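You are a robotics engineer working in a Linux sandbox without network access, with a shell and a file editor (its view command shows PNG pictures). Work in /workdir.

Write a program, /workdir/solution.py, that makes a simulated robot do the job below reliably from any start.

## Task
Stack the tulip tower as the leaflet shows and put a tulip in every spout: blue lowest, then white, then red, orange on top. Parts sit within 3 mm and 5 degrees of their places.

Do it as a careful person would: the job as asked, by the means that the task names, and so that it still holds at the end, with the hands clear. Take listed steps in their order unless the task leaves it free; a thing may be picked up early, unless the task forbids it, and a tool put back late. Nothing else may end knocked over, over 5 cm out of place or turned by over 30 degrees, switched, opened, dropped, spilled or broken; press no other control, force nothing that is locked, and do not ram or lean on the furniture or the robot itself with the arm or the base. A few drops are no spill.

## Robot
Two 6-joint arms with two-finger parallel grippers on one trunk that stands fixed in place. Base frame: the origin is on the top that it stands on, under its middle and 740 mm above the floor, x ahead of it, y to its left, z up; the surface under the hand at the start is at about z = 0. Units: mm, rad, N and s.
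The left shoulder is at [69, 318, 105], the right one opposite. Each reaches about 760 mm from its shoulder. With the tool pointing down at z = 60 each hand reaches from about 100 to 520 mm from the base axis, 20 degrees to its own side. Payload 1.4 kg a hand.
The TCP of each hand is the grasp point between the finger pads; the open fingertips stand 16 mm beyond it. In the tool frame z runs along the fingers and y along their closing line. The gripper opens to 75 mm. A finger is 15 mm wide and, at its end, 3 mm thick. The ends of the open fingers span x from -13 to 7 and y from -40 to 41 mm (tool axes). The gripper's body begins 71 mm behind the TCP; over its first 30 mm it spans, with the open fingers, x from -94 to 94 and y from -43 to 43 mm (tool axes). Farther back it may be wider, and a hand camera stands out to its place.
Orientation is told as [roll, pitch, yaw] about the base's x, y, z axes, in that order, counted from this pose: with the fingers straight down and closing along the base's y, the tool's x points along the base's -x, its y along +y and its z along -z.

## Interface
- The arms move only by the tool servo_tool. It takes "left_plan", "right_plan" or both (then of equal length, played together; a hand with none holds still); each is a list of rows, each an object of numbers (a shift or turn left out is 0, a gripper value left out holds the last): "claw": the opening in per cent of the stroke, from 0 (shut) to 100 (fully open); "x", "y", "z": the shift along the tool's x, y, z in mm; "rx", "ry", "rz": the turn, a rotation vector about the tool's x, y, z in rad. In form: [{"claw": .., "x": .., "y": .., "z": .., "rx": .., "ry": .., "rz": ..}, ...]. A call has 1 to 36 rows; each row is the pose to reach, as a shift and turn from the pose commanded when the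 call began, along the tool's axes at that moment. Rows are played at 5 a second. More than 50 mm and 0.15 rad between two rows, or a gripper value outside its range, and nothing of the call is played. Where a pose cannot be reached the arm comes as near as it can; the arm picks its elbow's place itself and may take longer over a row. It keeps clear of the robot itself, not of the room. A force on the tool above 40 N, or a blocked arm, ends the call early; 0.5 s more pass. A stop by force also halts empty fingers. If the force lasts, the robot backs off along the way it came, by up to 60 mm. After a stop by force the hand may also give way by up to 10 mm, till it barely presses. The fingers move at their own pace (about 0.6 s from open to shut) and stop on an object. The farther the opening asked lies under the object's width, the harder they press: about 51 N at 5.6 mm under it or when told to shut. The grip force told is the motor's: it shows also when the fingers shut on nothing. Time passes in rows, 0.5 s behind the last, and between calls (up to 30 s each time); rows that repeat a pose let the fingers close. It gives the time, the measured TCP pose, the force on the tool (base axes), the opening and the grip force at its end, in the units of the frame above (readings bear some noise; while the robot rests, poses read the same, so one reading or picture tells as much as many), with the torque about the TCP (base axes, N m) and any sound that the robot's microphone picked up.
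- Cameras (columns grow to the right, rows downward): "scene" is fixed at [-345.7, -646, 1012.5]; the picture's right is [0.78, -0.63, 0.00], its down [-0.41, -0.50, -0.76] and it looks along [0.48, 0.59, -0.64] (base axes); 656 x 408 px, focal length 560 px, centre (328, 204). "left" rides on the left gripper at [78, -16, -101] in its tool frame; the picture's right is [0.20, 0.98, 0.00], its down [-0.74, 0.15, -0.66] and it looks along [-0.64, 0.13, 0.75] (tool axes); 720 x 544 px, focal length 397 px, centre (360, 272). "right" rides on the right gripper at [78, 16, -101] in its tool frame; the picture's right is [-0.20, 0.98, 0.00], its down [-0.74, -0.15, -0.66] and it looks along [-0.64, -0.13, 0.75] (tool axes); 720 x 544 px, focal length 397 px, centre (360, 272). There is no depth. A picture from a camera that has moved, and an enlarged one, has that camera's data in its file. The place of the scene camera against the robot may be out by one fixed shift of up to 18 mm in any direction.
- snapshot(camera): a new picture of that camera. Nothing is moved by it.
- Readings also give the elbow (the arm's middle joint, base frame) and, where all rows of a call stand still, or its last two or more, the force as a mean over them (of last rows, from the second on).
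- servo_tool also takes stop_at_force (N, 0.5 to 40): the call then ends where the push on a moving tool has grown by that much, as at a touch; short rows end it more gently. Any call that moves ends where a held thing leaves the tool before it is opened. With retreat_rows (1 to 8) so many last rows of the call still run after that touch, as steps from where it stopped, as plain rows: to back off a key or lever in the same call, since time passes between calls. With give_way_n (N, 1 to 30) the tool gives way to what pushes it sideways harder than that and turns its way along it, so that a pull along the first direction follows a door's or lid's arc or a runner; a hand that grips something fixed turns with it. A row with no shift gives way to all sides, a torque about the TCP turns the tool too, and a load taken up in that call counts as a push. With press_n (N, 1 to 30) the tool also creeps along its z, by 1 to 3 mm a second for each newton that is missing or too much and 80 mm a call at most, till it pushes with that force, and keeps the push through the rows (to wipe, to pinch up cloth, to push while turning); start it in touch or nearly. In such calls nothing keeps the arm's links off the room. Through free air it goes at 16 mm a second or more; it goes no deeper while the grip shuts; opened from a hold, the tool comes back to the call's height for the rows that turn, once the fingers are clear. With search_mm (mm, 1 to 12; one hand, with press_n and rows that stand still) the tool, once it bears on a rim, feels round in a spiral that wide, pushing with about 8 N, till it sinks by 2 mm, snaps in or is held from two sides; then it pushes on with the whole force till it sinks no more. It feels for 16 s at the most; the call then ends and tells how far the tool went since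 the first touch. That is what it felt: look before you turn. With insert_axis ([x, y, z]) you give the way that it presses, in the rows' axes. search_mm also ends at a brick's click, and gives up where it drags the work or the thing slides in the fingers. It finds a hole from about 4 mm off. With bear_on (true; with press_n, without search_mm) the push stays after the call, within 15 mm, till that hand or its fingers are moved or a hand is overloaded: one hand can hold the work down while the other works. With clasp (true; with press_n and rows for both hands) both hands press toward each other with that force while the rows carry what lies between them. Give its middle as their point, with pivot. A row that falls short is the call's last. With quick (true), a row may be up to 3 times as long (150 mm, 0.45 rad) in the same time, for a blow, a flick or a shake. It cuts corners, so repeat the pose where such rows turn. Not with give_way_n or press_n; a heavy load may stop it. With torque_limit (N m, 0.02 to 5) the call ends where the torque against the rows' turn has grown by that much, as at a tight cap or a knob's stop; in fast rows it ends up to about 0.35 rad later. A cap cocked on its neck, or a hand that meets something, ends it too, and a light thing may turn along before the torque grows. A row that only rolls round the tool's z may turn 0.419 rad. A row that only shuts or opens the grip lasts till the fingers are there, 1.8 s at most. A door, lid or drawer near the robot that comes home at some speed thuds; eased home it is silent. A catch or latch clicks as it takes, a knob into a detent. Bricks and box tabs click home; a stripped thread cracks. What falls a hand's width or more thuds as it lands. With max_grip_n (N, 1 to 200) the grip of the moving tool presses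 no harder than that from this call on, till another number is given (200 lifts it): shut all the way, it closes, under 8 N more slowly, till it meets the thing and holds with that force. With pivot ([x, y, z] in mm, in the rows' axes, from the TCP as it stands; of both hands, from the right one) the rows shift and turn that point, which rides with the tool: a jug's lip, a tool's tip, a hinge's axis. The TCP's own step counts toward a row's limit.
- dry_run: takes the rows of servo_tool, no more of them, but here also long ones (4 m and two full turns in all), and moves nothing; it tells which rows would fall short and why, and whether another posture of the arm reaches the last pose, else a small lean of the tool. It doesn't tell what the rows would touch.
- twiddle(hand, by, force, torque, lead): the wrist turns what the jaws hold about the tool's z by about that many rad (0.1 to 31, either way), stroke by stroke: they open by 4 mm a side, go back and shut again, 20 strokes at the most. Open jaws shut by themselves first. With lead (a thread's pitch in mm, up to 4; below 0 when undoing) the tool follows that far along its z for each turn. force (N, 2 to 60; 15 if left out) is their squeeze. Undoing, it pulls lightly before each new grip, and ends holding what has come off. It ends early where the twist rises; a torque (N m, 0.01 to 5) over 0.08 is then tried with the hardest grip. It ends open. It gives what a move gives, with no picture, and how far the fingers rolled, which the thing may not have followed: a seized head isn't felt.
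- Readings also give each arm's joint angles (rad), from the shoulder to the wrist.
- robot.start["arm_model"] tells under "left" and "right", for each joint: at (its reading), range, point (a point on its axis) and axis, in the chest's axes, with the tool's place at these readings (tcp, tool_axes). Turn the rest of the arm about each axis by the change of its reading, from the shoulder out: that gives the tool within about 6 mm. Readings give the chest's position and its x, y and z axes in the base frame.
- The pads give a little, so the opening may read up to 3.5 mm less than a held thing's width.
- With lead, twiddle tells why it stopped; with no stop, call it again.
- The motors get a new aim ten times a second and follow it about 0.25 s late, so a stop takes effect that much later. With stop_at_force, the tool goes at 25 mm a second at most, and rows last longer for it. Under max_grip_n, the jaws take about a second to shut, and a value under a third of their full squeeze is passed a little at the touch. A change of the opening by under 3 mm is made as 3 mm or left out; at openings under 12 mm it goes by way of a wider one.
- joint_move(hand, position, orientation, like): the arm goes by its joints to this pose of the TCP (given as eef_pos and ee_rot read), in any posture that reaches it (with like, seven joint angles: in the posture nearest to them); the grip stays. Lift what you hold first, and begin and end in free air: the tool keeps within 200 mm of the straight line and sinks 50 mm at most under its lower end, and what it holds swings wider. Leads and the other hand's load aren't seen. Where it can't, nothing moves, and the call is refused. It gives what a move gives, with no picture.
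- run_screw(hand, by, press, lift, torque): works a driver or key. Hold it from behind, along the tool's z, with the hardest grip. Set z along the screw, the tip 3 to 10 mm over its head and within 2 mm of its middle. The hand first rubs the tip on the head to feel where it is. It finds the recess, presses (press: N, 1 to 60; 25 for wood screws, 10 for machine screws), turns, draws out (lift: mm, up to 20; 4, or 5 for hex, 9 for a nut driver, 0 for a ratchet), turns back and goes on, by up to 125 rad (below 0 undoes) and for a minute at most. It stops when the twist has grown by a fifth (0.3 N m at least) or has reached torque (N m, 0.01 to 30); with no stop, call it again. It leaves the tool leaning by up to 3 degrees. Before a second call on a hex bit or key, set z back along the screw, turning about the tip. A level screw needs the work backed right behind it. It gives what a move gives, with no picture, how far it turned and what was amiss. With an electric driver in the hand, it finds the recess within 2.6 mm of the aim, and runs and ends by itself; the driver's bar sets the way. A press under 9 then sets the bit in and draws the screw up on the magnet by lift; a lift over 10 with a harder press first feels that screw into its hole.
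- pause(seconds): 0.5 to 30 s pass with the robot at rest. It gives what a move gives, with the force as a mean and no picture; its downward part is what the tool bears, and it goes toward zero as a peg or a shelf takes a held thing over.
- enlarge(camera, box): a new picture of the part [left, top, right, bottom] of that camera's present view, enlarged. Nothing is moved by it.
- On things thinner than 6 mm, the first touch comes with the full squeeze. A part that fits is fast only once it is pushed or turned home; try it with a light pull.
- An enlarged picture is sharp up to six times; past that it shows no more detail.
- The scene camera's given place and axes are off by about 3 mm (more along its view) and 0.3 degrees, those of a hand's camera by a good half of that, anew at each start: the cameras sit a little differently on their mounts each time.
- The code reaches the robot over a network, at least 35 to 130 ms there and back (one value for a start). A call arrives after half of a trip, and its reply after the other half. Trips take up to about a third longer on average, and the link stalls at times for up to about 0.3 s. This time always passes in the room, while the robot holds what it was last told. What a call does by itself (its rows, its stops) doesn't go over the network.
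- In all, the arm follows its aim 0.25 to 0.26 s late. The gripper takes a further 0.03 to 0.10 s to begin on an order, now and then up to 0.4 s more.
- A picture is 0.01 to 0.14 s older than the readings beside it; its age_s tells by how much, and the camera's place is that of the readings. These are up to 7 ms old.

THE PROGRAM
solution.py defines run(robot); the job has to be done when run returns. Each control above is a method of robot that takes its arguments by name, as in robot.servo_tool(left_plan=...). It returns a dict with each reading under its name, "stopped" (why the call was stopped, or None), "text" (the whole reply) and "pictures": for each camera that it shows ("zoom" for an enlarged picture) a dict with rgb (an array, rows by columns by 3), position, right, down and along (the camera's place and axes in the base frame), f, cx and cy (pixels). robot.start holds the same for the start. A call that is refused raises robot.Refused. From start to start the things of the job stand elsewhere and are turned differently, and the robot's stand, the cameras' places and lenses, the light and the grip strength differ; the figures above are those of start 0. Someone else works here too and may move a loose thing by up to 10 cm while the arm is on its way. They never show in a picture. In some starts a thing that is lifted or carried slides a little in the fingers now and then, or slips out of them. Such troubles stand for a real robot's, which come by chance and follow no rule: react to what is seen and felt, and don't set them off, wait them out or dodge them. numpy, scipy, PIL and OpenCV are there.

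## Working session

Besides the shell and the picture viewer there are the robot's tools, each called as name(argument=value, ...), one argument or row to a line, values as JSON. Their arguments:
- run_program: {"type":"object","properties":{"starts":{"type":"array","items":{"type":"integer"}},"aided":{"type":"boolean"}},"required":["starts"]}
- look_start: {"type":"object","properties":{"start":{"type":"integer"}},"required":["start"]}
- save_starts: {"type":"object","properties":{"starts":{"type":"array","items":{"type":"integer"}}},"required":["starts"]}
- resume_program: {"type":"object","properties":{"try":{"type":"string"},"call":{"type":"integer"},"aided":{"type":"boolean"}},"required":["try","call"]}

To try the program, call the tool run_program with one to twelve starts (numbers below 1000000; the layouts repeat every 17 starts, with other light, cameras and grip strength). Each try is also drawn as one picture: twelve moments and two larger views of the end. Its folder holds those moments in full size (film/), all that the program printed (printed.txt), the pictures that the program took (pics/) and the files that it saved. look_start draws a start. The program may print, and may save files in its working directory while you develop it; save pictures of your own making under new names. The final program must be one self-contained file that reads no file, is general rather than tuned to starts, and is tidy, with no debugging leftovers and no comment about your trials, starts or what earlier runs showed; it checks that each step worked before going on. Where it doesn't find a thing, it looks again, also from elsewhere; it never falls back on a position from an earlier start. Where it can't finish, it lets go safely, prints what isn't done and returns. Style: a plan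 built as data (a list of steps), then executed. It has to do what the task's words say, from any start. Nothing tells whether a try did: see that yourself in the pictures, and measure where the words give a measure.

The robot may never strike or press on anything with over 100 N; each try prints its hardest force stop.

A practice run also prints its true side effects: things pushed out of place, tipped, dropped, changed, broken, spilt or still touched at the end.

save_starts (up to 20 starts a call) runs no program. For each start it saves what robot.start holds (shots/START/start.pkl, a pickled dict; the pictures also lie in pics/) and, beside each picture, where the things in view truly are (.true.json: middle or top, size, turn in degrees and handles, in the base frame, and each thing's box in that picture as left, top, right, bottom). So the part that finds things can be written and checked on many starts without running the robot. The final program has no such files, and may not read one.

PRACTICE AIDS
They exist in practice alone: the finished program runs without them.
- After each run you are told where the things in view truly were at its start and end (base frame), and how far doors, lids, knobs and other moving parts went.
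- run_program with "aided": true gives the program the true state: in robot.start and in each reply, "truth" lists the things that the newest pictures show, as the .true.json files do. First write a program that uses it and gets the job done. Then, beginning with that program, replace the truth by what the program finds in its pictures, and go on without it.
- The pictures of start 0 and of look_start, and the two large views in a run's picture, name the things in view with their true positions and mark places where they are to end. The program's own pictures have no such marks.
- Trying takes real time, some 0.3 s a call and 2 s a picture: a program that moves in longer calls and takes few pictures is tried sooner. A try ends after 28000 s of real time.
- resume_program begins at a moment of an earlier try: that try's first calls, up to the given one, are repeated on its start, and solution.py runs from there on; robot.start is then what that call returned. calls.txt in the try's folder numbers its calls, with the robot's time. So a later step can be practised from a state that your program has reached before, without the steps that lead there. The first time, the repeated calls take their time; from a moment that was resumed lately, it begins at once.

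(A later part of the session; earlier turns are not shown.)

```bash
cd /workdir/dev; ./mk.sh z_dev.py x5.py; cat p1_geometry.py p2_shapes.py
```

```text
2281 /workdir/solution.py
import contextlib
import copy
import itertools
from dataclasses import dataclass, field

import cv2
import numpy as np
from scipy import linalg, ndimage
from scipy.optimize import linear_sum_assignment
from scipy.sparse import csgraph
from scipy.spatial import ConvexHull
from scipy.spatial.distance import cdist
from scipy.spatial.transform import Rotation

# ---------------------------------------------------------------- geometry (mm, rad, 4 x 4 poses)

EX, EY, EZ = np.eye(3)
DEG = np.pi / 180


def unit(v):
    v = np.asarray(v, float)
    return v / np.maximum(np.linalg.norm(v, axis=-1, keepdims=True), 1e-9)


def norm(v):
    return np.linalg.norm(v, axis=-1)


def rot(vector):
    return Rotation.from_rotvec(np.asarray(vector, float)).as_matrix()


def rotvec(matrix):
    return Rotation.from_matrix(matrix).as_rotvec()


def frame(position=(0, 0, 0), turn=np.eye(3)):
    position, turn = np.asarray(position, float), np.asarray(turn, float)
    pose = np.zeros(np.broadcast_shapes(position.shape[:-1], turn.shape[:-2]) + (4, 4))
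    pose[..., :3, :3], pose[..., :3, 3], pose[..., 3, 3] = turn, position, 1
    return pose


def spin(vector):
    return frame(turn=rot(vector))


def inv(pose):
    back = np.swapaxes(pose[..., :3, :3], -1, -2)
    return frame(-(back @ pose[..., :3, 3:])[..., 0], back)


def place(pose, points):
    return np.asarray(points, float) @ pose[:3, :3].T + pose[:3, 3]


def shifted(pose, by):
    return frame(by) @ pose


def nudged(pose, step, centre):
    """The pose turned by step[3:] about a centre and shifted by step[:3]."""
    return frame(centre + step[:3]) @ spin(step[3:]) @ frame(-centre) @ pose


def offset(start, end, centre):
    """The step with which nudged() takes start to end."""
    change = end @ inv(start)
    return np.r_[place(change, centre) - centre, rotvec(change[:3, :3])]


def turn_between(a, b):
    a, b = unit(a), unit(b)
    return unit(np.cross(a, b)) * np.arctan2(norm(np.cross(a, b)), a @ b)


def angle_between(a, b):
    return np.arccos(np.clip(np.sum(unit(a) * unit(b), -1), -1, 1))


def along(position, axis):
    """A frame at a position with its z along an axis."""
    return frame(position, rot(turn_between(EZ, axis)) if unit(axis)[2] > -0.999 else rot(EX * np.pi))


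def blend(start, end, share):
    step = offset(start, end, start[:3, 3])
    return nudged(start, step * share, start[:3, 3])


def ring(count):
    angle = (np.arange(count) + 0.5) * 2 * np.pi / count
    return np.c_[np.cos(angle), np.sin(angle), np.zeros(count)]


QUARTERS = [spin(EZ * k * np.pi / 2) for k in range(4)]


# ---------------------------------------------------------------- shapes: convex solids and their edges

OTHER, WHITE, BLUE, GREEN, RED, ORANGE, YELLOW, BEECH, BLACK, PAINTED, BLOSSOM = range(11)
PLANES = 16
PETALS = ring(6)[:, :2]
HALF_MOTIF = [[(0.5, 1), (0.37, 1), (0.5, 0.845)], [(0.5, 0), (0.37, 0), (0.5, 0.135)],
              [(0.4, 0.307), (0.222, 0.382), (0.044, 0.278), (0.246, 0.235)], PETALS * (0.103, 0.142) + (0.28, 0.605)]
MOTIF = (HALF_MOTIF + [np.multiply(outline, (-1, 1)) for outline in HALF_MOTIF]
         + [[(-0.106, 0.265), (0.106, 0.265), (0.064, 0.052), (-0.064, 0.052)], PETALS * (0.133, 0.183) + (0, 0.775)])


class Shape:
    """Convex solids for sight lines and clearance, their visible edges, and beads (spheres) that fill them."""

    def __init__(self, spacing=2.0):
        self.spacing = spacing
        self.planes, self.corners, self.paints = [], [], []
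        self.marks, self.limbs, self.beads = [], [], []

    def hull(self, corners, paint):
        corners = np.asarray(corners, float)
        planes = np.unique(ConvexHull(corners).equations.round(5), axis=0)
        self.planes.append(np.resize(planes, (PLANES, 4)))
        self.corners.append(corners)
        self.paints.append(paint)

    def count(self, length):
        return max(1, round(length / self.spacing))

    def line(self, start, end, towards=(0, 0, 0), facing=(0, 0, 0)):
        """A straight edge. A painted one has its blue side towards, on a face that looks along facing."""
        start, end = np.asarray(start, float), np.asarray(end, float)
        count = self.count(norm(end - start))
        for share in (np.arange(count) + 0.5) / count:
            self.marks.append(np.r_[start + share * (end - start), unit(end - start), towards, facing])

    def circle(self, pose, radius):
        for out in ring(self.count(2 * np.pi * radius)):
            self.marks.append(np.r_[place(pose, out * radius), pose[:3, :3] @ np.cross(EZ, out), np.zeros(6)])

    def box(self, low, high, paint, pose=np.eye(4), bevel=0.0):
        corners = np.array(list(itertools.product(*zip(low, high))), float)
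        self.hull(place(pose, corners), paint)
        if bevel is not None:
            inner = place(pose, corners - np.sign(corners - corners.mean(0)) * bevel)
            for i, bit in itertools.product(range(8), (1, 2, 4)):
                if not i & bit:
                    self.line(inner[i], inner[i | bit])

    def string(self, start, end, radius, step=None):
        count = int(np.ceil(norm(np.subtract(end, start)) / (step or max(1.3 * radius, 6)))) + 1
        self.beads += [np.r_[point, radius] for point in np.linspace(start, end, count)]

    def foot(self, width, height):
        """A square plug with a chamfered end."""
        low, high = (width / 2 - 1.6) * np.array([1, 1, 0]), width / 2 * np.array([1, 1, 0])
        self.hull([place(quarter, p) for quarter in QUARTERS for p in (low, high + 1.7 * EZ, high + height * EZ)], WHITE)
        for quarter, turned in zip(QUARTERS, QUARTERS[1:] + QUARTERS[:1]):
            for corner in (low, high + 1.7 * EZ):
                self.line(place(quarter, corner), place(turned, corner))
            self.line(place(quarter, high + 1.7 * EZ), place(quarter, high + height * EZ))

    def block(self, width, foot, top, paint, bevel=0.0):
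        self.box((-width / 2, -width / 2, foot), (width / 2, width / 2, top), paint, bevel=bevel)

    def rim(self, width, hollow, foot, top, paint, bevel=0.0):
        """Four walls round a square recess."""
        for quarter in QUARTERS:
            self.box((hollow / 2, -width / 2, foot), (width / 2, width / 2, top), paint, quarter, None)
            for half in (width / 2 - bevel, hollow / 2 + bevel):
                for a, b in (((-half, top - bevel), (half, top - bevel)), ((-half, foot), (half, foot)),
                             ((half, foot), (half, top - bevel))):
                    self.line(place(quarter, (half, *a)), place(quarter, (half, *b)))

    def lathe(self, pose, profile, circles=(), outlined=True):
        """A turned body from rows of (height, radius, paint up to the next row)."""
        for (z0, r0, paint), (z1, r1, _) in zip(profile, profile[1:]):
            self.hull(place(pose, np.r_[ring(12) * r0 + EZ * z0, ring(12) * r1 + EZ * z1]), paint)
            count = self.count(z1 - z0) if outlined else 0
            for share in (np.arange(count) + 0.5) / max(count, 1):
                self.limbs.append(np.r_[place(pose, EZ * (z0 + share * (z1 - z0))), pose[:3, 2],
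                                        r0 + share * (r1 - r0), (r1 - r0) / (z1 - z0)])
        for height, radius in circles:
            self.circle(pose @ frame(EZ * height), radius)

    def decorate(self, width, span, foot, top):
        """The blue motif, span wide, on the four sides of a block."""
        for quarter, outline in itertools.product(QUARTERS, MOTIF):
            points = place(quarter, [(width / 2, u * span, foot + v * (top - foot)) for u, v in outline])
            for a, b in zip(points, np.roll(points, -1, 0)):
                inward = np.cross(quarter[:3, 0], unit(b - a))
                self.line(a, b, inward * np.sign(inward @ (points.mean(0) - a)), quarter[:3, 0])

    def add(self, other, pose):
        """Takes in the solids and edges of another shape."""
        turn = pose[:3, :3].T
        self.planes += list(other.planes @ inv(pose))
        self.corners += [place(pose, corners) for corners in other.corners]
        self.paints += list(other.paints)
        self.marks += list(other.marks @ linalg.block_diag(*[turn] * 4) + np.r_[pose[:3, 3], np.zeros(9)])
        self.limbs += list(other.limbs @ linalg.block_diag(turn, turn, np.eye(2)) + np.r_[pose[:3, 3], np.zeros(5)])

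    def done(self):
        self.planes, self.paints = np.array(self.planes), np.array(self.paints)
        self.centres = np.array([(c.min(0) + c.max(0)) / 2 for c in self.corners])
        self.radii = np.array([norm(c - m).max() for c, m in zip(self.corners, self.centres)])
        self.marks, self.limbs = np.reshape(self.marks, (-1, 12)), np.reshape(self.limbs, (-1, 8))
        self.beads = np.reshape(self.beads, (-1, 4))
        self.vertices = np.concatenate(self.corners)
        self.middle = (self.vertices.min(0) + self.vertices.max(0)) / 2
        self.reach = norm(self.vertices - self.middle).max()
        return self

    def edges(self, eye):
        """Rows of (point, tangent, blue or outer side, face normal) with the outlines as seen from eye."""
        centre, axis, radius, slope = self.limbs[:, :3], self.limbs[:, 3:6], self.limbs[:, 6], self.limbs[:, 7]
        height = np.sum((eye - centre) * axis, 1)
        across = eye - centre - height[:, None] * axis
        cos = np.clip((radius + slope * height) / np.maximum(norm(across), 1e-6), -1, 1)[:, None]
        rows = [self.marks]
        for side in (1, -1):
            out = cos * unit(across) + side * np.sqrt(1 - cos ** 2) * np.cross(axis, unit(across))
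            tangent = unit(axis + slope[:, None] * out) * (abs(cos) < 0.97)
            rows.append(np.c_[centre + radius[:, None] * out, tangent, out, 0 * out])
        return np.concatenate(rows)


class Solids:
    """Shapes at their poses, gathered for ray casts and distances."""

    def __init__(self, placed):
        placed = list(placed)
        planes = [np.zeros((0, PLANES, 4))] + [shape.planes @ inv(pose) for shape, pose in placed]
        self.planes = np.concatenate(planes).astype(np.float32)
        self.centres = np.concatenate([np.zeros((0, 3))] + [place(pose, shape.centres) for shape, pose in placed])
        self.radii = np.concatenate([[]] + [shape.radii for shape, _ in placed])
        self.paints = np.concatenate([[]] + [shape.paints for shape, _ in placed]).astype(int)
        self.middles = np.reshape([place(pose, shape.middle) for shape, pose in placed], (-1, 3))
        self.reaches = np.array([shape.reach for shape, _ in placed])
        self.firsts = np.cumsum([0] + [len(shape.radii) for shape, _ in placed])

    def cast(self, eye, rays, shrink=0.0):
        """Distance to the first solid along each unit ray (inf for none), and its number (-1)."""
        to = self.centres - eye
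        ray, solid = np.nonzero(np.maximum(rays @ to.T, 0) ** 2 >= np.sum(to ** 2, 1) - self.radii ** 2)
        start = (self.planes @ np.r_[eye, 1].astype(np.float32))[solid] + np.float32(shrink)
        rate = (self.planes[solid, :, :3] @ rays[ray, :, None].astype(np.float32))[..., 0]
        cut = -start / np.where(abs(rate) < 1e-7, 1e-7, rate)
        enter = np.where(rate <= -1e-7, cut, 0).max(1, initial=0)
        leave = np.where(rate > -1e-7, cut, np.inf).min(1, initial=np.inf)
        hits = np.flatnonzero((enter > 0) & (enter < leave))
        hits = hits[np.argsort(-enter[hits])]
        depth, which = np.full(len(rays), np.inf), np.full(len(rays), -1)
        depth[ray[hits]], which[ray[hits]] = enter[hits], solid[hits]
        return depth, which

    def distance(self, points, most):
        """Distance from each point to the nearest solid, no more than that point's most."""
        nearest = np.array(most, float)
        point, group = np.nonzero(cdist(points, self.middles) < self.reaches + nearest[:, None])
        counts = np.diff(self.firsts)[group]
        point = np.repeat(point, counts)
        solid = np.arange(len(point)) + np.repeat(self.firsts[group] + counts - np.cumsum(counts), counts)
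        rough = norm(points[point] - self.centres[solid]) - self.radii[solid]
        point, solid, rough = (column[rough < nearest[point]] for column in (point, solid, rough))
        planes = self.planes[solid]
        gaps = (planes[..., :3] @ points[point, :, None].astype(np.float32))[..., 0] + planes[..., 3]
        np.minimum.at(nearest, point, np.maximum(gaps.max(1, initial=-np.inf), rough))
        return nearest
```

```bash
cd /workdir/dev; cat p8_bench.py
```

```text
# ---------------------------------------------------------------- the bench: what is known of it, and looking at it

SPOTS = np.array([(x, y, 0.0) for x in range(60, 670, 15) for y in range(-600, 760, 15)])
CHINA = [PLINTH, LARGE, MEDIUM, SMALL, SPIRE]
LEAFLET_ZONE = Shape()
LEAFLET_ZONE.hull([(x, y, z) for x, z in ((400, 0), (540, 275), (800, 275), (800, 0)) for y in (-700, 800)], BLACK)
LEAFLET_ZONE.done()
BLOSSOM_POINTS = np.concatenate([ring(8) * radius + EZ * z for radius in (3, 7) for z in (93, 99, 105)])
STEM_POINTS = EZ * np.arange(28, 80, 2)[:, None]
SEEN, SURE = 0.27, 0.45
NEAR = Search((1,), (8, 6, 4, 3, 2, 1.5))
WIDER = [Search((1, 0.4, 0.15), (12, 9, 7, 5, 4, 3, 2, 1.5), 4), Search((2, 0.8, 0.3), (16, 12, 9, 7, 5, 4, 3, 2, 1.5), 16)]


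class Bench:
    """The robot, the things whose places it knows, and the groups of things that it misses, by their kinds."""

    def __init__(self, robot):
        self.robot, self.rng = robot, np.random.default_rng(0)
        self.arms = [Arm(robot, name) for name in SIDES]
        self.postures = {arm: np.concatenate([airy_postures(arm, self.rng) for _ in range(6)]) for arm in self.arms}
        picture = robot.start["pictures"]["scene"]
        self.scene = Lens("scene", picture, Body(camera_pose(picture), pivot=np.zeros(3)))
        holders = [[holder] + [seated(SOME_TULIP, holder, seat) for seat in HOLDER.seats["hole"]]
                   for holder in (standing(HOLDER), standing(HOLDER))]
        groups = [[standing(LEAFLET)]] + holders + [[standing(kind)] for kind in CHINA]
        self.things, self.missing = [], {whole(group): group for group in groups}
        self.clues, self.surveyed = [], False

    def other(self, arm):
        return self.arms[1 - self.arms.index(arm)]

    def nearest_arm(self, point):
        return min(self.arms, key=lambda arm: norm(point - arm.shoulder))

    def all(self, *kinds):
        return [thing for thing in self.things if thing.kind in kinds]

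    def group(self, thing):
        """A thing with all that sits on it."""
        return [thing] + [other for other in self.things if thing in other.chain()[1:]]

    def landmarks(self):
        """The things to fit pictures by. Tulips that are only surmised serve while the holders are still full."""
        unfit = (LEAFLET, SOME_TULIP) if self.surveyed else (LEAFLET,)
        return [thing for thing in self.things if thing.kind not in unfit]

    def attach(self, thing, arm):
        """A thing goes over into a hand."""
        thing.local, thing.parent, thing.seat = inv(arm.tool.pose) @ thing.pose, arm.tool, None
        thing.pivot, arm.load, arm.hold = place(inv(thing.local), 3 * EZ), thing, arm.gap
        thing.doubt = thing.play = spread((1.5, 1, 1.5), (1.5, 2.5, 1.5) if thing.kind.is_tulip else (0.7, 2, 0.7))

    def forget(self, thing):
        """Takes a thing out of its hand, and with all on it out of what is known or missed."""
        group = next((group for group in self.missing.values() if group[0] is thing), self.group(thing))
        self.things = [other for other in self.things if other not in group]
        self.missing = {kind: others for kind, others in self.missing.items() if thing not in others}
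        for arm in self.arms:
            arm.load = None if arm.load is thing else arm.load
        return group

    def put(self, thing, where):
        """Notes that a thing is about at a place; that it sits well there remains to be seen."""
        self.things = self.forget(thing) + self.things
        thing.become(seated(thing.kind, where.parent, where.seat) if where.parent else standing(thing.kind, where.seat, 4, 5))
        if where.parent:
            thing.seat, thing.doubt = None, spread(2, 3)

    def lose(self, thing, places=()):
        """Notes that a thing is missing, with all that sits on it, and at which places it might be."""
        self.clues.append((thing, thing.centre, places))
        group = self.forget(thing)
        thing.become(standing(thing.kind))
        self.missing[whole(group)] = group

    def fixtures(self):
        stands = [arm.errors[STAND] for arm in self.arms]
        return [(MAST, step_pose(np.mean(stands, 0)))] + [
            (PEDESTAL, step_pose(stand) @ frame(arm.shoulder)) for arm, stand in zip(self.arms, stands)]

    def bodies(self):
        """All that can hide something."""
        fixed = [Body(pose, shape=shape) for shape, pose in self.fixtures()]
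        return self.things + fixed + [body for arm in self.arms for body in arm.bodies()]

    def scenery(self, but=()):
        """All that stands in the arms' way."""
        unknown = [] if self.all(LEAFLET) else [(LEAFLET_ZONE, np.eye(4))]
        return self.fixtures() + unknown + [(thing.shape, thing.pose) for thing in self.things if thing not in but]

    def space(self, arm, avoid=(), alone=False):
        """The room of an arm, in which the other one is also avoided at some postures, or not at all."""
        other, load = self.other(arm), arm.load and (arm.load.shape, arm.load.local)
        shapes = [shape for links in other.frames(np.array([other.angles, *avoid])) for shape in other.shapes(links)]
        return Space(arm, self.scenery([arm.load]), arm.gap, load, [] if alone else shapes)

    def move(self, arm, goals, insist=True):
        """Takes an arm to the first of some postures to which there is a clear way; the other may have to make way."""
        space = self.space(arm)
        for goal in goals:
            if travel(goal, arm.angles) < 1:
                return
            for corners in space.routes(arm.angles, goal, self.rng):
                path = space.pace(corners)
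                if arm.allows(path):
                    return arm.drive(path)
        if not insist:
            raise Trouble(f"no clear way for the {arm.name} arm")
        space, other = self.space(arm, alone=True), self.other(arm)
        corners = next((corners for goal in goals for corners in space.routes(arm.angles, goal, self.rng)), goals)
        way = np.concatenate([np.linspace(*pair, 5) for pair in zip(corners, np.roll(corners, -1, 0))])
        self.station(other, lambda lens, _: other.side * lens.eye[1] / 3000, avoid=way, insist=False)
        self.move(arm, goals, False)

    def station(self, arm, merit, targets=(), avoid=(), company=None, insist=True):
        """Takes an arm to a clear posture of high merit that faces one of the targets, if there are any.

        The merit is a function of its lens there and of the solids that would then be about, with company in
        place of the other arm if given.
        """
        space, postures = self.space(arm, avoid), self.rng.permutation(self.postures[arm])[:20000]
        options = [facing(arm, postures, target, 450 // len(targets)) for target in targets]
        options = np.concatenate(options + [postures[:40 if options else 300]])
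        options = np.r_[[arm.angles], self.rng.permutation(options)]
        room = np.minimum(space.clearance(options) - ROOM, space.height(options) - CRUISE) - arm.spare
        options = options[room >= min(5, room.max())][:200]
        rest = self.scenery() + (company or self.other(arm).shapes())
        merits = [merit(arm.lens.at(links[6] @ arm.camera.local), Solids(rest + arm.shapes(links)))
                  for links in arm.frames(options)]
        away = travel(options, arm.angles)
        self.move(arm, options[np.argsort(away / 6000 + 0.03 * (away > 1) - merits)[:4]], insist)

    def picture(self, lens, centre=None, radius=None):
        """A new picture, enlarged to a ball if one is given."""
        zoom = 1 if centre is None else min(lens.size[1] / 2 / (radius * lens.scale(centre)), 6)
        if zoom < 1.3:
            picture = self.robot.snapshot(camera=lens.name)["pictures"][lens.name]
        else:
            half = lens.size / 2 / zoom
            middle = np.clip(lens.project(centre), half, lens.size - half)
            box = np.rint([middle - half, middle + half]).astype(int).ravel().tolist()
            picture = self.robot.enlarge(camera=lens.name, box=box)["pictures"]["zoom"]
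        if lens is not self.scene:
            return View(lens.name, picture, lens.camera)
        return View(lens.name, picture, Body(np.eye(4), spread(2, 0.03), pivot=np.zeros(3), parent=lens.camera))

    def fit(self, views, groups, needed=(), wider=WIDER):
        """Fits groups of things to views, without the views that don't agree.

        Gives the fit if the needed things show, each with what sits on it.
        """
        for thing in {link for group in groups for body in group for link in body.chain() if isinstance(link, Thing)}:
            thing.loosen()
        fit = Fit([(view, group) for view in views for group in groups], self.bodies(), NEAR)
        wanted = [self.group(thing) for thing in needed]

        def agrees(view, dissent):
            if any(fit.denies(group, view) for group in wanted):
                return False
            return not fit.denies(view=view) and fit.dissent(view) <= dissent

        for search in wider:
            if not (wanted and all(map(fit.shows, wanted)) and all(agrees(view, 0.15) for view in views)):
                fit.improve(search)
        sound = [view for view in views if agrees(view, 0.6 if any(fit.shows(group, view) for group in wanted) else 0.3)]
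        if sound == views and all(map(fit.shows, wanted or [None])):
            for arm in self.arms:
                if arm.tool in fit.slots:
                    arm.learn()
            return fit
        fit.restore(fit.before)
        return self.fit(sound, groups, needed) if 0 < len(sound) < len(views) else None

    def orient(self, arm):
        """Finds where a hand truly is from the known things in its view. Gives that view, or None if none showed."""
        view = self.picture(arm.lens)
        return view if self.fit([view], [self.landmarks()], (), WIDER * (1 if self.surveyed else 2)) else None

    def inspect(self, arm, thing, shun):
        """Looks at a thing from nearby and above, but not from the places to shun, to which this one is added."""
        points = place(thing.pose, np.r_[BLOSSOM_POINTS, STEM_POINTS] if thing.kind.is_tulip else thing.shape.vertices[::3])

        def merit(lens, solids):
            seen = lens.sees(points, solids, 20 if thing.kind.is_tulip else 2 * thing.shape.reach).mean()
            again = sum(np.exp(-norm(lens.eye - eye) / 120) for eye in shun)
            return seen * (1 + unit(lens.eye - thing.centre)[2]) * lens.scale(thing.centre) ** 0.3 - min(again, 0.6)

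        self.station(arm, merit, [points.mean(0)])
        shun.append(arm.lens.eye)
        return self.orient(arm)

    def scan(self, lens, wide, spots, fallen):
        """Seeks the missing things at spots in a wide view. Gives each thing found, with the view that shows it."""
        found = []
        for telltales in dict.fromkeys(kind.telltales for kind in self.missing):
            barren = []
            while kinds := [kind for kind in self.missing if kind.telltales == telltales]:
                results, model = [(0, None, None, None)], kinds[len(kinds) // 2]
                size = max(kind.shape.reach for kind in kinds) + 45
                for spot in leads(wide, model, spots, self.bodies())[:len(barren) + 3]:
                    if results[-1][0] < SURE and all(norm(spot - other) > 40 for other in barren):
                        view = wide if model.shape is LEAFLET.shape else self.picture(lens, spot + model.shape.middle * EZ, size)
                        share, kind, pose = recognise(view, kinds, spot, self.bodies(), fallen)
                        results.append((share, kind, pose, view))
                        if 0.15 < share < SURE:
                            middle = place(pose, kind.shape.middle) * (1, 1, 0)
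                            results.append((*recognise(view, kinds, middle, self.bodies(), fallen), view))
                        barren += [spot] * int(max(share, results[-1][0]) < SEEN)
                share, kind, pose, view = max(results, key=lambda result: result[0])
                if share < SEEN:
                    break
                group = self.missing.pop(kind)
                group[0].local = pose
                group[0].doubt = table_doubt(group[0], 4, 2)
                self.things += group
                found.append((view, group[0]))
        return found

    def search(self, spots, fallen, lenses):
        """Seeks the missing things with some lenses in turn, each time where least has been seen."""
        samples = self.rng.permutation(spots)[:300] + 35 * EZ
        unseen, found = np.ones(len(samples)), []

        def merit(lens, solids):
            return lens.sees(samples, solids, 60) @ unseen / unseen.sum()

        for lens in lenses:
            if not self.missing:
                break
            if lens is self.scene:
                for arm in self.arms:
                    self.station(arm, lambda _, solids: 3 * merit(self.scene, solids))
                view = self.picture(lens)
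            else:
                arm = next(arm for arm in self.arms if arm.lens is lens)
                self.station(arm, merit, self.rng.choice(samples, 4, p=unseen / unseen.sum()))
                view = self.orient(arm) or self.picture(lens)
            unseen[lens.sees(samples, solids_of(self.bodies()), 60)] *= 0.05
            found += self.scan(lens, view, spots, fallen)
        return found

    def read_colours(self, tulips, views):
        """Forgets the tulips whose stems are plainly absent, and sets down the colours of those that show plainly."""
        solids, paints = solids_of(self.bodies()), np.array([*TULIPS, GREEN, BLACK])

        def votes(points, depth):
            found = np.concatenate([view.paint_at(paints[:, None], view.project(points[view.sees(points, solids, depth)]))
                                    for view in views], 1)
            return found[:-1, (found[-1] < 0.5) | (found[:-1].max(0) > 0.5)]

        for tulip in tulips:
            stem, blossom = votes(place(tulip.pose, STEM_POINTS), 9)[-1], votes(place(tulip.pose, BLOSSOM_POINTS), 20)[:-1]
            if len(stem) > 9 and stem.mean() < 0.25:
                self.things.remove(tulip)
            elif blossom.shape[1] > 24 and (len(stem) > 9 or tulip.kind is not SOME_TULIP):
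                second, best = np.sort(blossom.mean(1))[-2:]
                if best > max(0.4, 3 * second):
                    tulip.kind = TULIPS[paints[blossom.mean(1).argmax()]]
                    tulip.shape = tulip.kind.shape

    def read_holder(self, holder):
        """Finds out which tulip stands in which of a holder's holes."""
        self.things = [thing for thing in self.things if thing.parent is not holder]
        self.things += [seated(SOME_TULIP, holder, seat) for seat in HOLDER.seats["hole"]]
        shun, unread = [], [holder]
        while unread and len(shun) < 6:
            views = [self.inspect(self.nearest_arm(holder.centre), unread[len(shun) % len(unread)], shun)]
            if views[0]:
                views.append(self.picture(self.scene, holder.centre + 45 * EZ, 130))
                if fit := self.fit(views, [self.landmarks()], [holder]):
                    self.read_colours([thing for thing in self.all(SOME_TULIP) if thing.parent is holder], fit.views)
                    unread = [thing for thing in self.all(SOME_TULIP) if thing.parent is holder]

    def level_scene(self, found):
        """Corrects the scene camera's height and tilt by the sizes of things that stand on the table."""
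        self.scene.camera.doubt = spread((0.1, 0.1, 10), (0.3, 0.3, 0.01))
        for _, thing in found:
            thing.doubt = table_doubt(thing, 20, 3)
        sightings = [(view, self.group(thing)) for view, thing in found]
        Fit(sightings, self.bodies(), Search((), (4, 3, 2, 2, 1.5, 1.5)))
        self.scene.camera.doubt = None
        for _, thing in found:
            thing.doubt = table_doubt(thing, 2, 1)

    def survey(self):
        """Finds all things, and learns the true places of the scene camera and of the hands."""
        found = self.scan(self.scene, self.picture(self.scene), SPOTS, False)
        for arm in self.arms:
            arm.take_command()
            start = arm.tool.pose
            out = unit((start[:3, 3] - arm.shoulder) * [1, 1, 0])
            for shift, tilt, step in ((70 * EZ, 0.25, 12), (170 * EZ - 40 * out, 0.75, 25)) * int(start[2, 3] < 170):
                arm.glide(nudged(start, np.r_[shift, np.cross(out, EZ) * tilt], start[:3, 3]), step, least=0.3)
        self.level_scene(found + self.search(SPOTS, True, [self.scene] * 2))
        for arm in self.arms:
            shun, china = [], sorted(self.all(*CHINA), key=lambda thing: abs(norm(thing.centre - arm.shoulder) - 380))
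            views = (self.inspect(arm, thing, shun) for thing in (china * 6)[:6])
            if len(list(itertools.islice(filter(None, views), 3))) < 2:
                raise Trouble(f"the {arm.name} hand's camera shows too little to tell where the hand is")
        self.search(SPOTS, True, ([arm.lens for arm in self.arms] + [self.scene]) * 3)
        for holder in self.all(HOLDER):
            self.read_holder(holder)
        self.surveyed = True
```

```bash
cd /workdir/dev; cat p9b_handling.py p9c_plan.py
```

```text
# ---------------------------------------------------------------- taking and setting down

ABOVE = 6.0
CHINA_PUSHES, TULIP_PUSHES = (2.5, 5), (1.5, 4)


def misfit(thing, where):
    """How far a thing's foot is from a place across the way out and along it, and the angle between their axes."""
    gap = thing.pose[:3, 3] - where.pose[:3, 3]
    return norm(np.cross(gap, where.up)), gap @ where.up, angle_between(thing.pose[:3, 2], where.pose[:3, 2])


def tool_for(thing, where, turn, height):
    """The tool's pose that holds a thing at a height over a place."""
    return shifted(where.pose, where.up * height) @ turn @ inv(thing.local)


@contextlib.contextmanager
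def backing_off(arm, refuge, opening=None):
    """After trouble in a tight place the tool goes straight to the pose that refuge gives."""
    try:
        yield
    except Trouble:
        with contextlib.suppress(Trouble):
            arm.jaws(opening or arm.gap)
            arm.glide(refuge(), 5, free=False, least=0.1)
        raise


class Worker:
    """Takes things and sets them down, and checks each part of that by eye or by feel."""

    def __init__(self, bench):
        self.bench, self.planner = bench, Planner(bench)
        self.source = self.target = None

    def look(self, arm, needed, watched=None, radius=95):
        """Measures things and all about them with a hand's camera, and with the other two if they watch a point.

        Gives the fit if the needed things show.
        """
        bench = self.bench
        views = [bench.picture(arm.lens)]
        if watched is not None:
            views += [bench.picture(lens, watched, radius) for lens in (bench.other(arm).lens, bench.scene)]
        rest = [thing for thing in bench.landmarks() if thing is not arm.load]
        return bench.fit(views, [rest] + [[arm.load]] * bool(arm.load), needed)

    def watch(self, thing, give, where, avoid=(), insist=True):
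        """Puts the idle arm out of the way of some postures, where it adds most to the view of a place."""
        bench, arm, kind = self.bench, give.arm, thing.kind
        links = arm.frames(give.postures[1])[0]
        company = arm_shapes(arm.side, links, kind.width) + [(thing.shape, links[6] @ inv(give.grip))]
        points = place(along(where.pose[:3, 3], where.up), [
            out * (0.7 * kind.width + 3) + EZ * (where.entry(kind) + z) for out in ring(8) for z in (-8, 8, 24, 40)])

        def merit(lens, solids):
            known = 0.05 * np.eye(3)
            for each in (lens, bench.scene, arm.lens.at(links[6] @ arm.camera.local)):
                sight = unit(points.mean(0) - each.eye)
                known += each.sees(points, solids).mean() * (np.eye(3) - np.outer(sight, sight))
            return -np.log(np.trace(np.linalg.inv(known))) / 2

        bench.station(bench.other(arm), merit, [points.mean(0)], [*avoid, *give.postures], company, insist)

    def take(self, thing, access):
        bench, arm, kind = self.bench, access.arm, thing.kind
        where = Place(thing.parent, thing.local if thing.seat is None else thing.seat)
        arm.jaws(kind.opening)
        bench.move(arm, access.postures[2:])
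        views = self.sight(arm, thing, where)
        if kind.is_tulip:
            bench.read_colours([thing], views)
            if thing.kind is not kind or thing not in bench.things:
                raise Trouble(f"what was taken for a {kind.name} is none")
        start = arm.tool.pose
        with backing_off(arm, lambda: start, kind.opening):
            for share in (0,) if where.parent else (0.55, 0):
                arm.glide(thing.pose @ access.turn @ access.grip @ frame(share * access.back), 7)
                self.sight(arm, thing, where)
            goal = thing.pose @ access.turn @ access.grip
            arm.settle(goal, goal[:3, 3], 2.5)
            arm.jaws(0)
            if abs(arm.gap - kind.width) > 4:
                raise Trouble(f"the grip on the {kind.name} is amiss")
        thing.local = thing.local @ access.turn
        bench.attach(thing, arm)
        self.source, lifted = where, shifted(arm.tool.pose, where.up * (where.entry(kind) + CLEAR))
        with backing_off(arm, lambda: lifted):
            arm.glide(lifted, 5, free=False, least=0.8)

    def sight(self, arm, thing, where):
        """The views of a thing that is to be taken; if it doesn't show, it or what it stands on is missing."""
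        root = thing.chain()[-1]
        fit = self.look(arm, [root])
        if not fit or fit.denies([thing]):
            gone = thing if fit else root
            self.bench.lose(gone, [where] * (gone is not root))
            raise Trouble(f"the {gone.kind.name} is not where it was")
        return fit.views

    def give(self, arm, where):
        bench, thing = self.bench, arm.load
        kind, entry = thing.kind, where.entry(thing.kind)
        self.target = where
        for _ in range(3):
            access, = self.planner.options(thing, where, arm)
            if access.cost == np.inf:
                raise Trouble(f"the {kind.name} can't be set down as it is held")
            bench.move(arm, access.postures[1:2])
            with contextlib.suppress(Trouble):
                self.watch(thing, access, where, insist=False)
            self.measure(arm, where)
            if norm(offset(inv(access.grip), thing.local, np.zeros(3)) * (1, 1, 1, 60, 60, 60)) < 5:
                break

        def raised():
            return shifted(arm.tool.pose, where.up * (entry + CLEAR - misfit(thing, where)[1]))

        with backing_off(arm, raised):
            self.insert(arm, where, access.turn)
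        arm.jaws(kind.opening)
        bench.put(thing, where)
        away = arm.tool.pose @ frame(access.back)
        with contextlib.suppress(Trouble), backing_off(arm, lambda: away):
            arm.glide(away, 7, least=0.5)
        self.confirm(thing, where, arm)

    def measure(self, arm, where):
        """How the held thing lies to a place. Over a seat, both have to show."""
        thing = arm.load
        if not self.look(arm, [thing, where.parent] if where.parent else [], where.mouth(thing.kind)) and where.parent:
            if not self.look(arm, [where.parent], where.mouth(thing.kind)):
                self.bench.lose(where.parent.chain()[-1])
                raise Trouble(f"the {where.parent.kind.name} is not where it was")
            raise Trouble(f"the {thing.kind.name} doesn't show in the hand")
        LOG('   misfit', np.round(misfit(thing, where) * np.array([1, 1, 1 / DEG]), 1))
        return misfit(thing, where)

    def line_up(self, arm, where, turn):
        """Brings the held thing just over a place, and in line with it if that is a seat."""
        thing = arm.load
        height = where.entry(thing.kind) + ABOVE
        arm.glide(tool_for(thing, where, turn, height), 5)
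        for _ in range(4 if where.parent else 0):
            across, _, lean = self.measure(arm, where)
            if across > 1.0 or lean > 1.5 * DEG:
                arm.settle(tool_for(thing, where, turn, height), thing.pose[:3, 3], 0.8, where.up)
            if across < 2.0 and lean < 2.5 * DEG:
                break

    def insert(self, arm, where, turn):
        """Pushes the held thing home; if it meets the rim, it is lined up anew.

        A hand that presses down creeps outward, so china is drawn a little inward meanwhile.
        """
        thing = arm.load
        entry, pushes = where.entry(thing.kind), TULIP_PUSHES if thing.kind.is_tulip else CHINA_PUSHES
        inward = unit((arm.shoulder - where.pose[:3, 3]) * (1, 1, 0)) * (not thing.kind.is_tulip)
        for _ in range(4):
            self.line_up(arm, where, turn)
            if entry > 12:
                arm.glide(tool_for(thing, where, turn, entry - 12), 3, free=False)
                LOG('   stage', np.round(misfit(thing, where) * np.array([1, 1, 1 / DEG]), 1))
                if misfit(thing, where)[1] > entry - 5:
                    continue
            for push, drop in zip(pushes, (3, 12)):
                arm.glide(shifted(tool_for(thing, where, turn, -push), inward), 3, free=False, least=0.5)
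                across, height, _ = self.measure(arm, where)
                if (-3.5 < height < 1.8 and across < 3.5) if where.parent else height < drop:
                    return
                if where.parent and not -3.5 < height < entry - 2.5:
                    break
        raise Trouble(f"the {thing.kind.name} doesn't go home")

    def confirm(self, thing, where, arm=None):
        """Checks that a thing is at a place, and that it sits well if that is a seat.

        It looks from where the arm is, if one is given, and then from elsewhere.
        """
        bench, shun = self.bench, []
        for viewer in (arm, None):
            bench.put(thing, where)
            if not viewer:
                viewer = bench.nearest_arm(thing.centre)
                bench.inspect(viewer, thing, shun)
            seen = self.look(viewer, [thing], where.mouth(thing.kind))
            shun.append(viewer.lens.eye)
            LOG('   after', bool(seen), np.round(misfit(thing, where) * np.array([1, 1, 1 / DEG]), 1))
            limits = (3.5, 3, 6.5 * DEG) if thing.kind.is_tulip else (2.5, 2, 3 * DEG)
            if seen and (not where.parent or np.all(np.abs(misfit(thing, where)) < limits)):
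                thing.seat = where.seat if where.parent else None
                return
        if not seen:
            bench.lose(thing)
        raise Trouble(f"the {thing.kind.name} {'sits askew' if seen else 'is not where it was left'}")

    def notice_slips(self):
        """Tells by the jaws whether a load is gone, or has slid down to a narrower part of it."""
        for arm in self.bench.arms:
            thing = arm.load
            if thing and arm.gap < 2:
                near = [where for where in (self.source, self.target) if where and where.parent
                        and norm(where.mouth(thing.kind) - thing.pose[:3, 3]) < 70]
                print(f"The {thing.kind.name} has slipped from the hand.")
                self.bench.lose(thing, near)
            elif thing and arm.gap < arm.hold - 4:
                thing.local = inv(arm.tool.pose) @ shifted(thing.pose, -25 * EZ)
                self.bench.attach(thing, arm)
                thing.doubt = turned(spread((5, 5, 12), 5), inv(arm.tool.pose))
                self.look(arm, [thing], thing.centre)

    def find_missing(self):
        """Seeks what is missing: in the seats where it might be, on the table near its last place, and everywhere."""
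        bench = self.bench
        lenses = [bench.scene] + [arm.lens for arm in bench.arms]
        while bench.clues:
            thing, point, places = bench.clues.pop()
            for where in places:
                if thing not in bench.things:
                    with contextlib.suppress(Trouble):
                        self.confirm(thing, where)
                    bench.clues = [clue for clue in bench.clues if clue[0] is not thing]
            if thing not in bench.things:
                bench.search(SPOTS[norm(SPOTS - point * (1, 1, 0)) < 170], True, lenses)
        bench.search(SPOTS, True, lenses * 2)


# ---------------------------------------------------------------- the plan

@dataclass
class Step:
    """Fill all seats of one sort on a base with things of a kind."""
    kind: Kind
    base: Kind
    seat: str

    def __str__(self):
        return f"{self.kind.name} in every {self.seat} of the {self.base.name}"


STACKING = [Step(LARGE, PLINTH, "top"),
            Step(MEDIUM, LARGE, "top"),
            Step(SMALL, MEDIUM, "top"),
            Step(SPIRE, SMALL, "top")]
PLAN = STACKING + [Step(TULIPS[BLUE], LARGE, "spout"),
                   Step(TULIPS[WHITE], MEDIUM, "spout"),
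                   Step(TULIPS[RED], SMALL, "spout"),
                   Step(TULIPS[ORANGE], SPIRE, "spout")]
PATIENCE, ROUNDS, CRAMPED = 10, 3, 9.0


class Job(Worker):
    """Carries out the steps of the plan, and takes up again what goes wrong."""

    def placed(self, step):
        return [thing for thing in self.bench.all(step.kind)
                if thing.seat is not None and thing.parent.kind is step.base]

    def done(self, step):
        return len(self.placed(step)) == len(step.base.seats[step.seat])

    def making_room(self):
        """The move that takes a part out of the way early if the growing tower would bar it, or None."""
        plinth, seat, foreseen = self.bench.all(PLINTH)[0], np.eye(4), {}
        for step in STACKING:
            seat = seat @ step.base.seats[step.seat][0]
            for thing in self.bench.all(step.kind):
                if not self.done(step):
                    later = Planner(self.bench, foreseen)
                    now, then = (min(access.cost for access in planner.options(thing)) for planner in (self.planner, later))
                    if then > max(CRAMPED, now + 3):
                        with contextlib.suppress(Trouble):
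                            return self.planner.detour([thing], [Place(plinth, seat)], later)
                    foreseen[thing] = plinth.pose @ seat

    def next_move(self, step):
        bench = self.bench
        if not bench.all(step.base) or not bench.all(PLINTH):
            raise Trouble("the tower is missing")
        base = bench.all(step.base)[0]
        places = self.planner.free_places(base, step.seat)
        for arm in bench.arms:
            if arm.load and arm.load.kind is step.kind:
                return self.planner.choose([arm.load], places, arm)
            if arm.load:
                return self.planner.shelve(arm)
        things = [thing for thing in bench.all(step.kind) if thing not in self.placed(step) and len(bench.group(thing)) == 1]
        if not things:
            for holder in bench.all(HOLDER) * step.kind.is_tulip:
                bench.read_holder(holder)
            raise Trouble(f"a {step.kind.name} is missing")
        return self.making_room() or self.planner.choose([thing for thing in things if thing.parent is base] or things, places)

    def carry(self, thing, take, give, where):
        arm = give.arm
        LOG('ITEM', thing.kind.name, arm.name, round(np.degrees(np.arctan2(give.grip[0,2],-give.grip[2,2]))), '%.0f+%.0f' % (take.cost, give.cost), where.parent and where.parent.kind.name, 'call', self.bench.robot.n, 'cpu %.0f real %.0f' % (time.process_time(), time.time() - T0))
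        try:
            if not arm.load:
                self.watch(thing, give, where, take.postures)
                self.take(thing, take)
            self.give(arm, where)
            for each in self.bench.arms:
                each.sore.clear()
        except Trouble:
            self.notice_slips()
            if thing in self.bench.things:
                arm.sore.append((give if arm.load or take.postures is None else take).postures[0])
            raise

    def persist(self, action, finished):
        """Repeats an action till it has finished its work, or has had too much trouble. Tells whether it has."""
        troubles = 0
        while not finished() and troubles < PATIENCE:
            try:
                self.notice_slips()
                action()
            except Trouble as trouble:
                print(f"Trying again, as {trouble}.")
                LOG('TROUBLE', self.bench.robot.n, trouble)
                troubles += 1
        return finished()

    def survey(self):
        return self.persist(self.bench.survey, lambda: self.bench.surveyed)

    def fulfil(self, step):
        def advance():
            self.find_missing()
            self.carry(*self.next_move(step))

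        return self.persist(advance, lambda: self.done(step))

    def audit(self):
        """Looks at the whole tower, and more closely at each of its parts that doesn't show plainly."""
        bench = self.bench
        for plinth in bench.all(PLINTH):
            parts, fit = [thing for thing in bench.group(plinth) if thing.seat is not None], None
            points = np.array([thing.centre for thing in [plinth] + parts])
            with contextlib.suppress(Trouble):
                for arm in bench.arms:
                    bench.station(arm, lambda lens, solids: lens.sees(points, solids, 40).mean()
                                  + bench.scene.sees(points, solids, 40).mean(), [points.mean(0)])
                fit = self.look(bench.arms[0], [plinth], points.mean(0), 200)
            for thing in parts:
                if thing in bench.things and not (fit and fit.shows([thing])):
                    LOG('AUDIT', thing.kind.name)
                    with contextlib.suppress(Trouble):
                        self.confirm(thing, Place(thing.parent, thing.seat))

    def let_go(self):
        """Sets down what the hands still hold, and takes them clear of the tower."""
        bench = self.bench
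        for arm in bench.arms:
            self.persist(lambda: arm.load and self.carry(*self.planner.shelve(arm)), lambda: not arm.load)
        for arm, plinth in itertools.product(bench.arms, bench.all(PLINTH)):
            with contextlib.suppress(Trouble):
                bench.station(arm, lambda lens, _: min(norm((lens.eye - plinth.centre)[:2]), 400) / 400)


def run(robot):
    job = Job(Bench(robot))
    if job.survey():
        for _ in range(ROUNDS):
            if not all(job.fulfil(step) for step in PLAN):
                break
            job.audit()
            if all(job.done(step) for step in PLAN):
                break
    job.let_go()
    undone = [step for step in PLAN if not job.done(step)]
    print("\n".join(f"Not done: {step}." for step in undone) or "The tower is stacked, with a tulip in every spout.")
```

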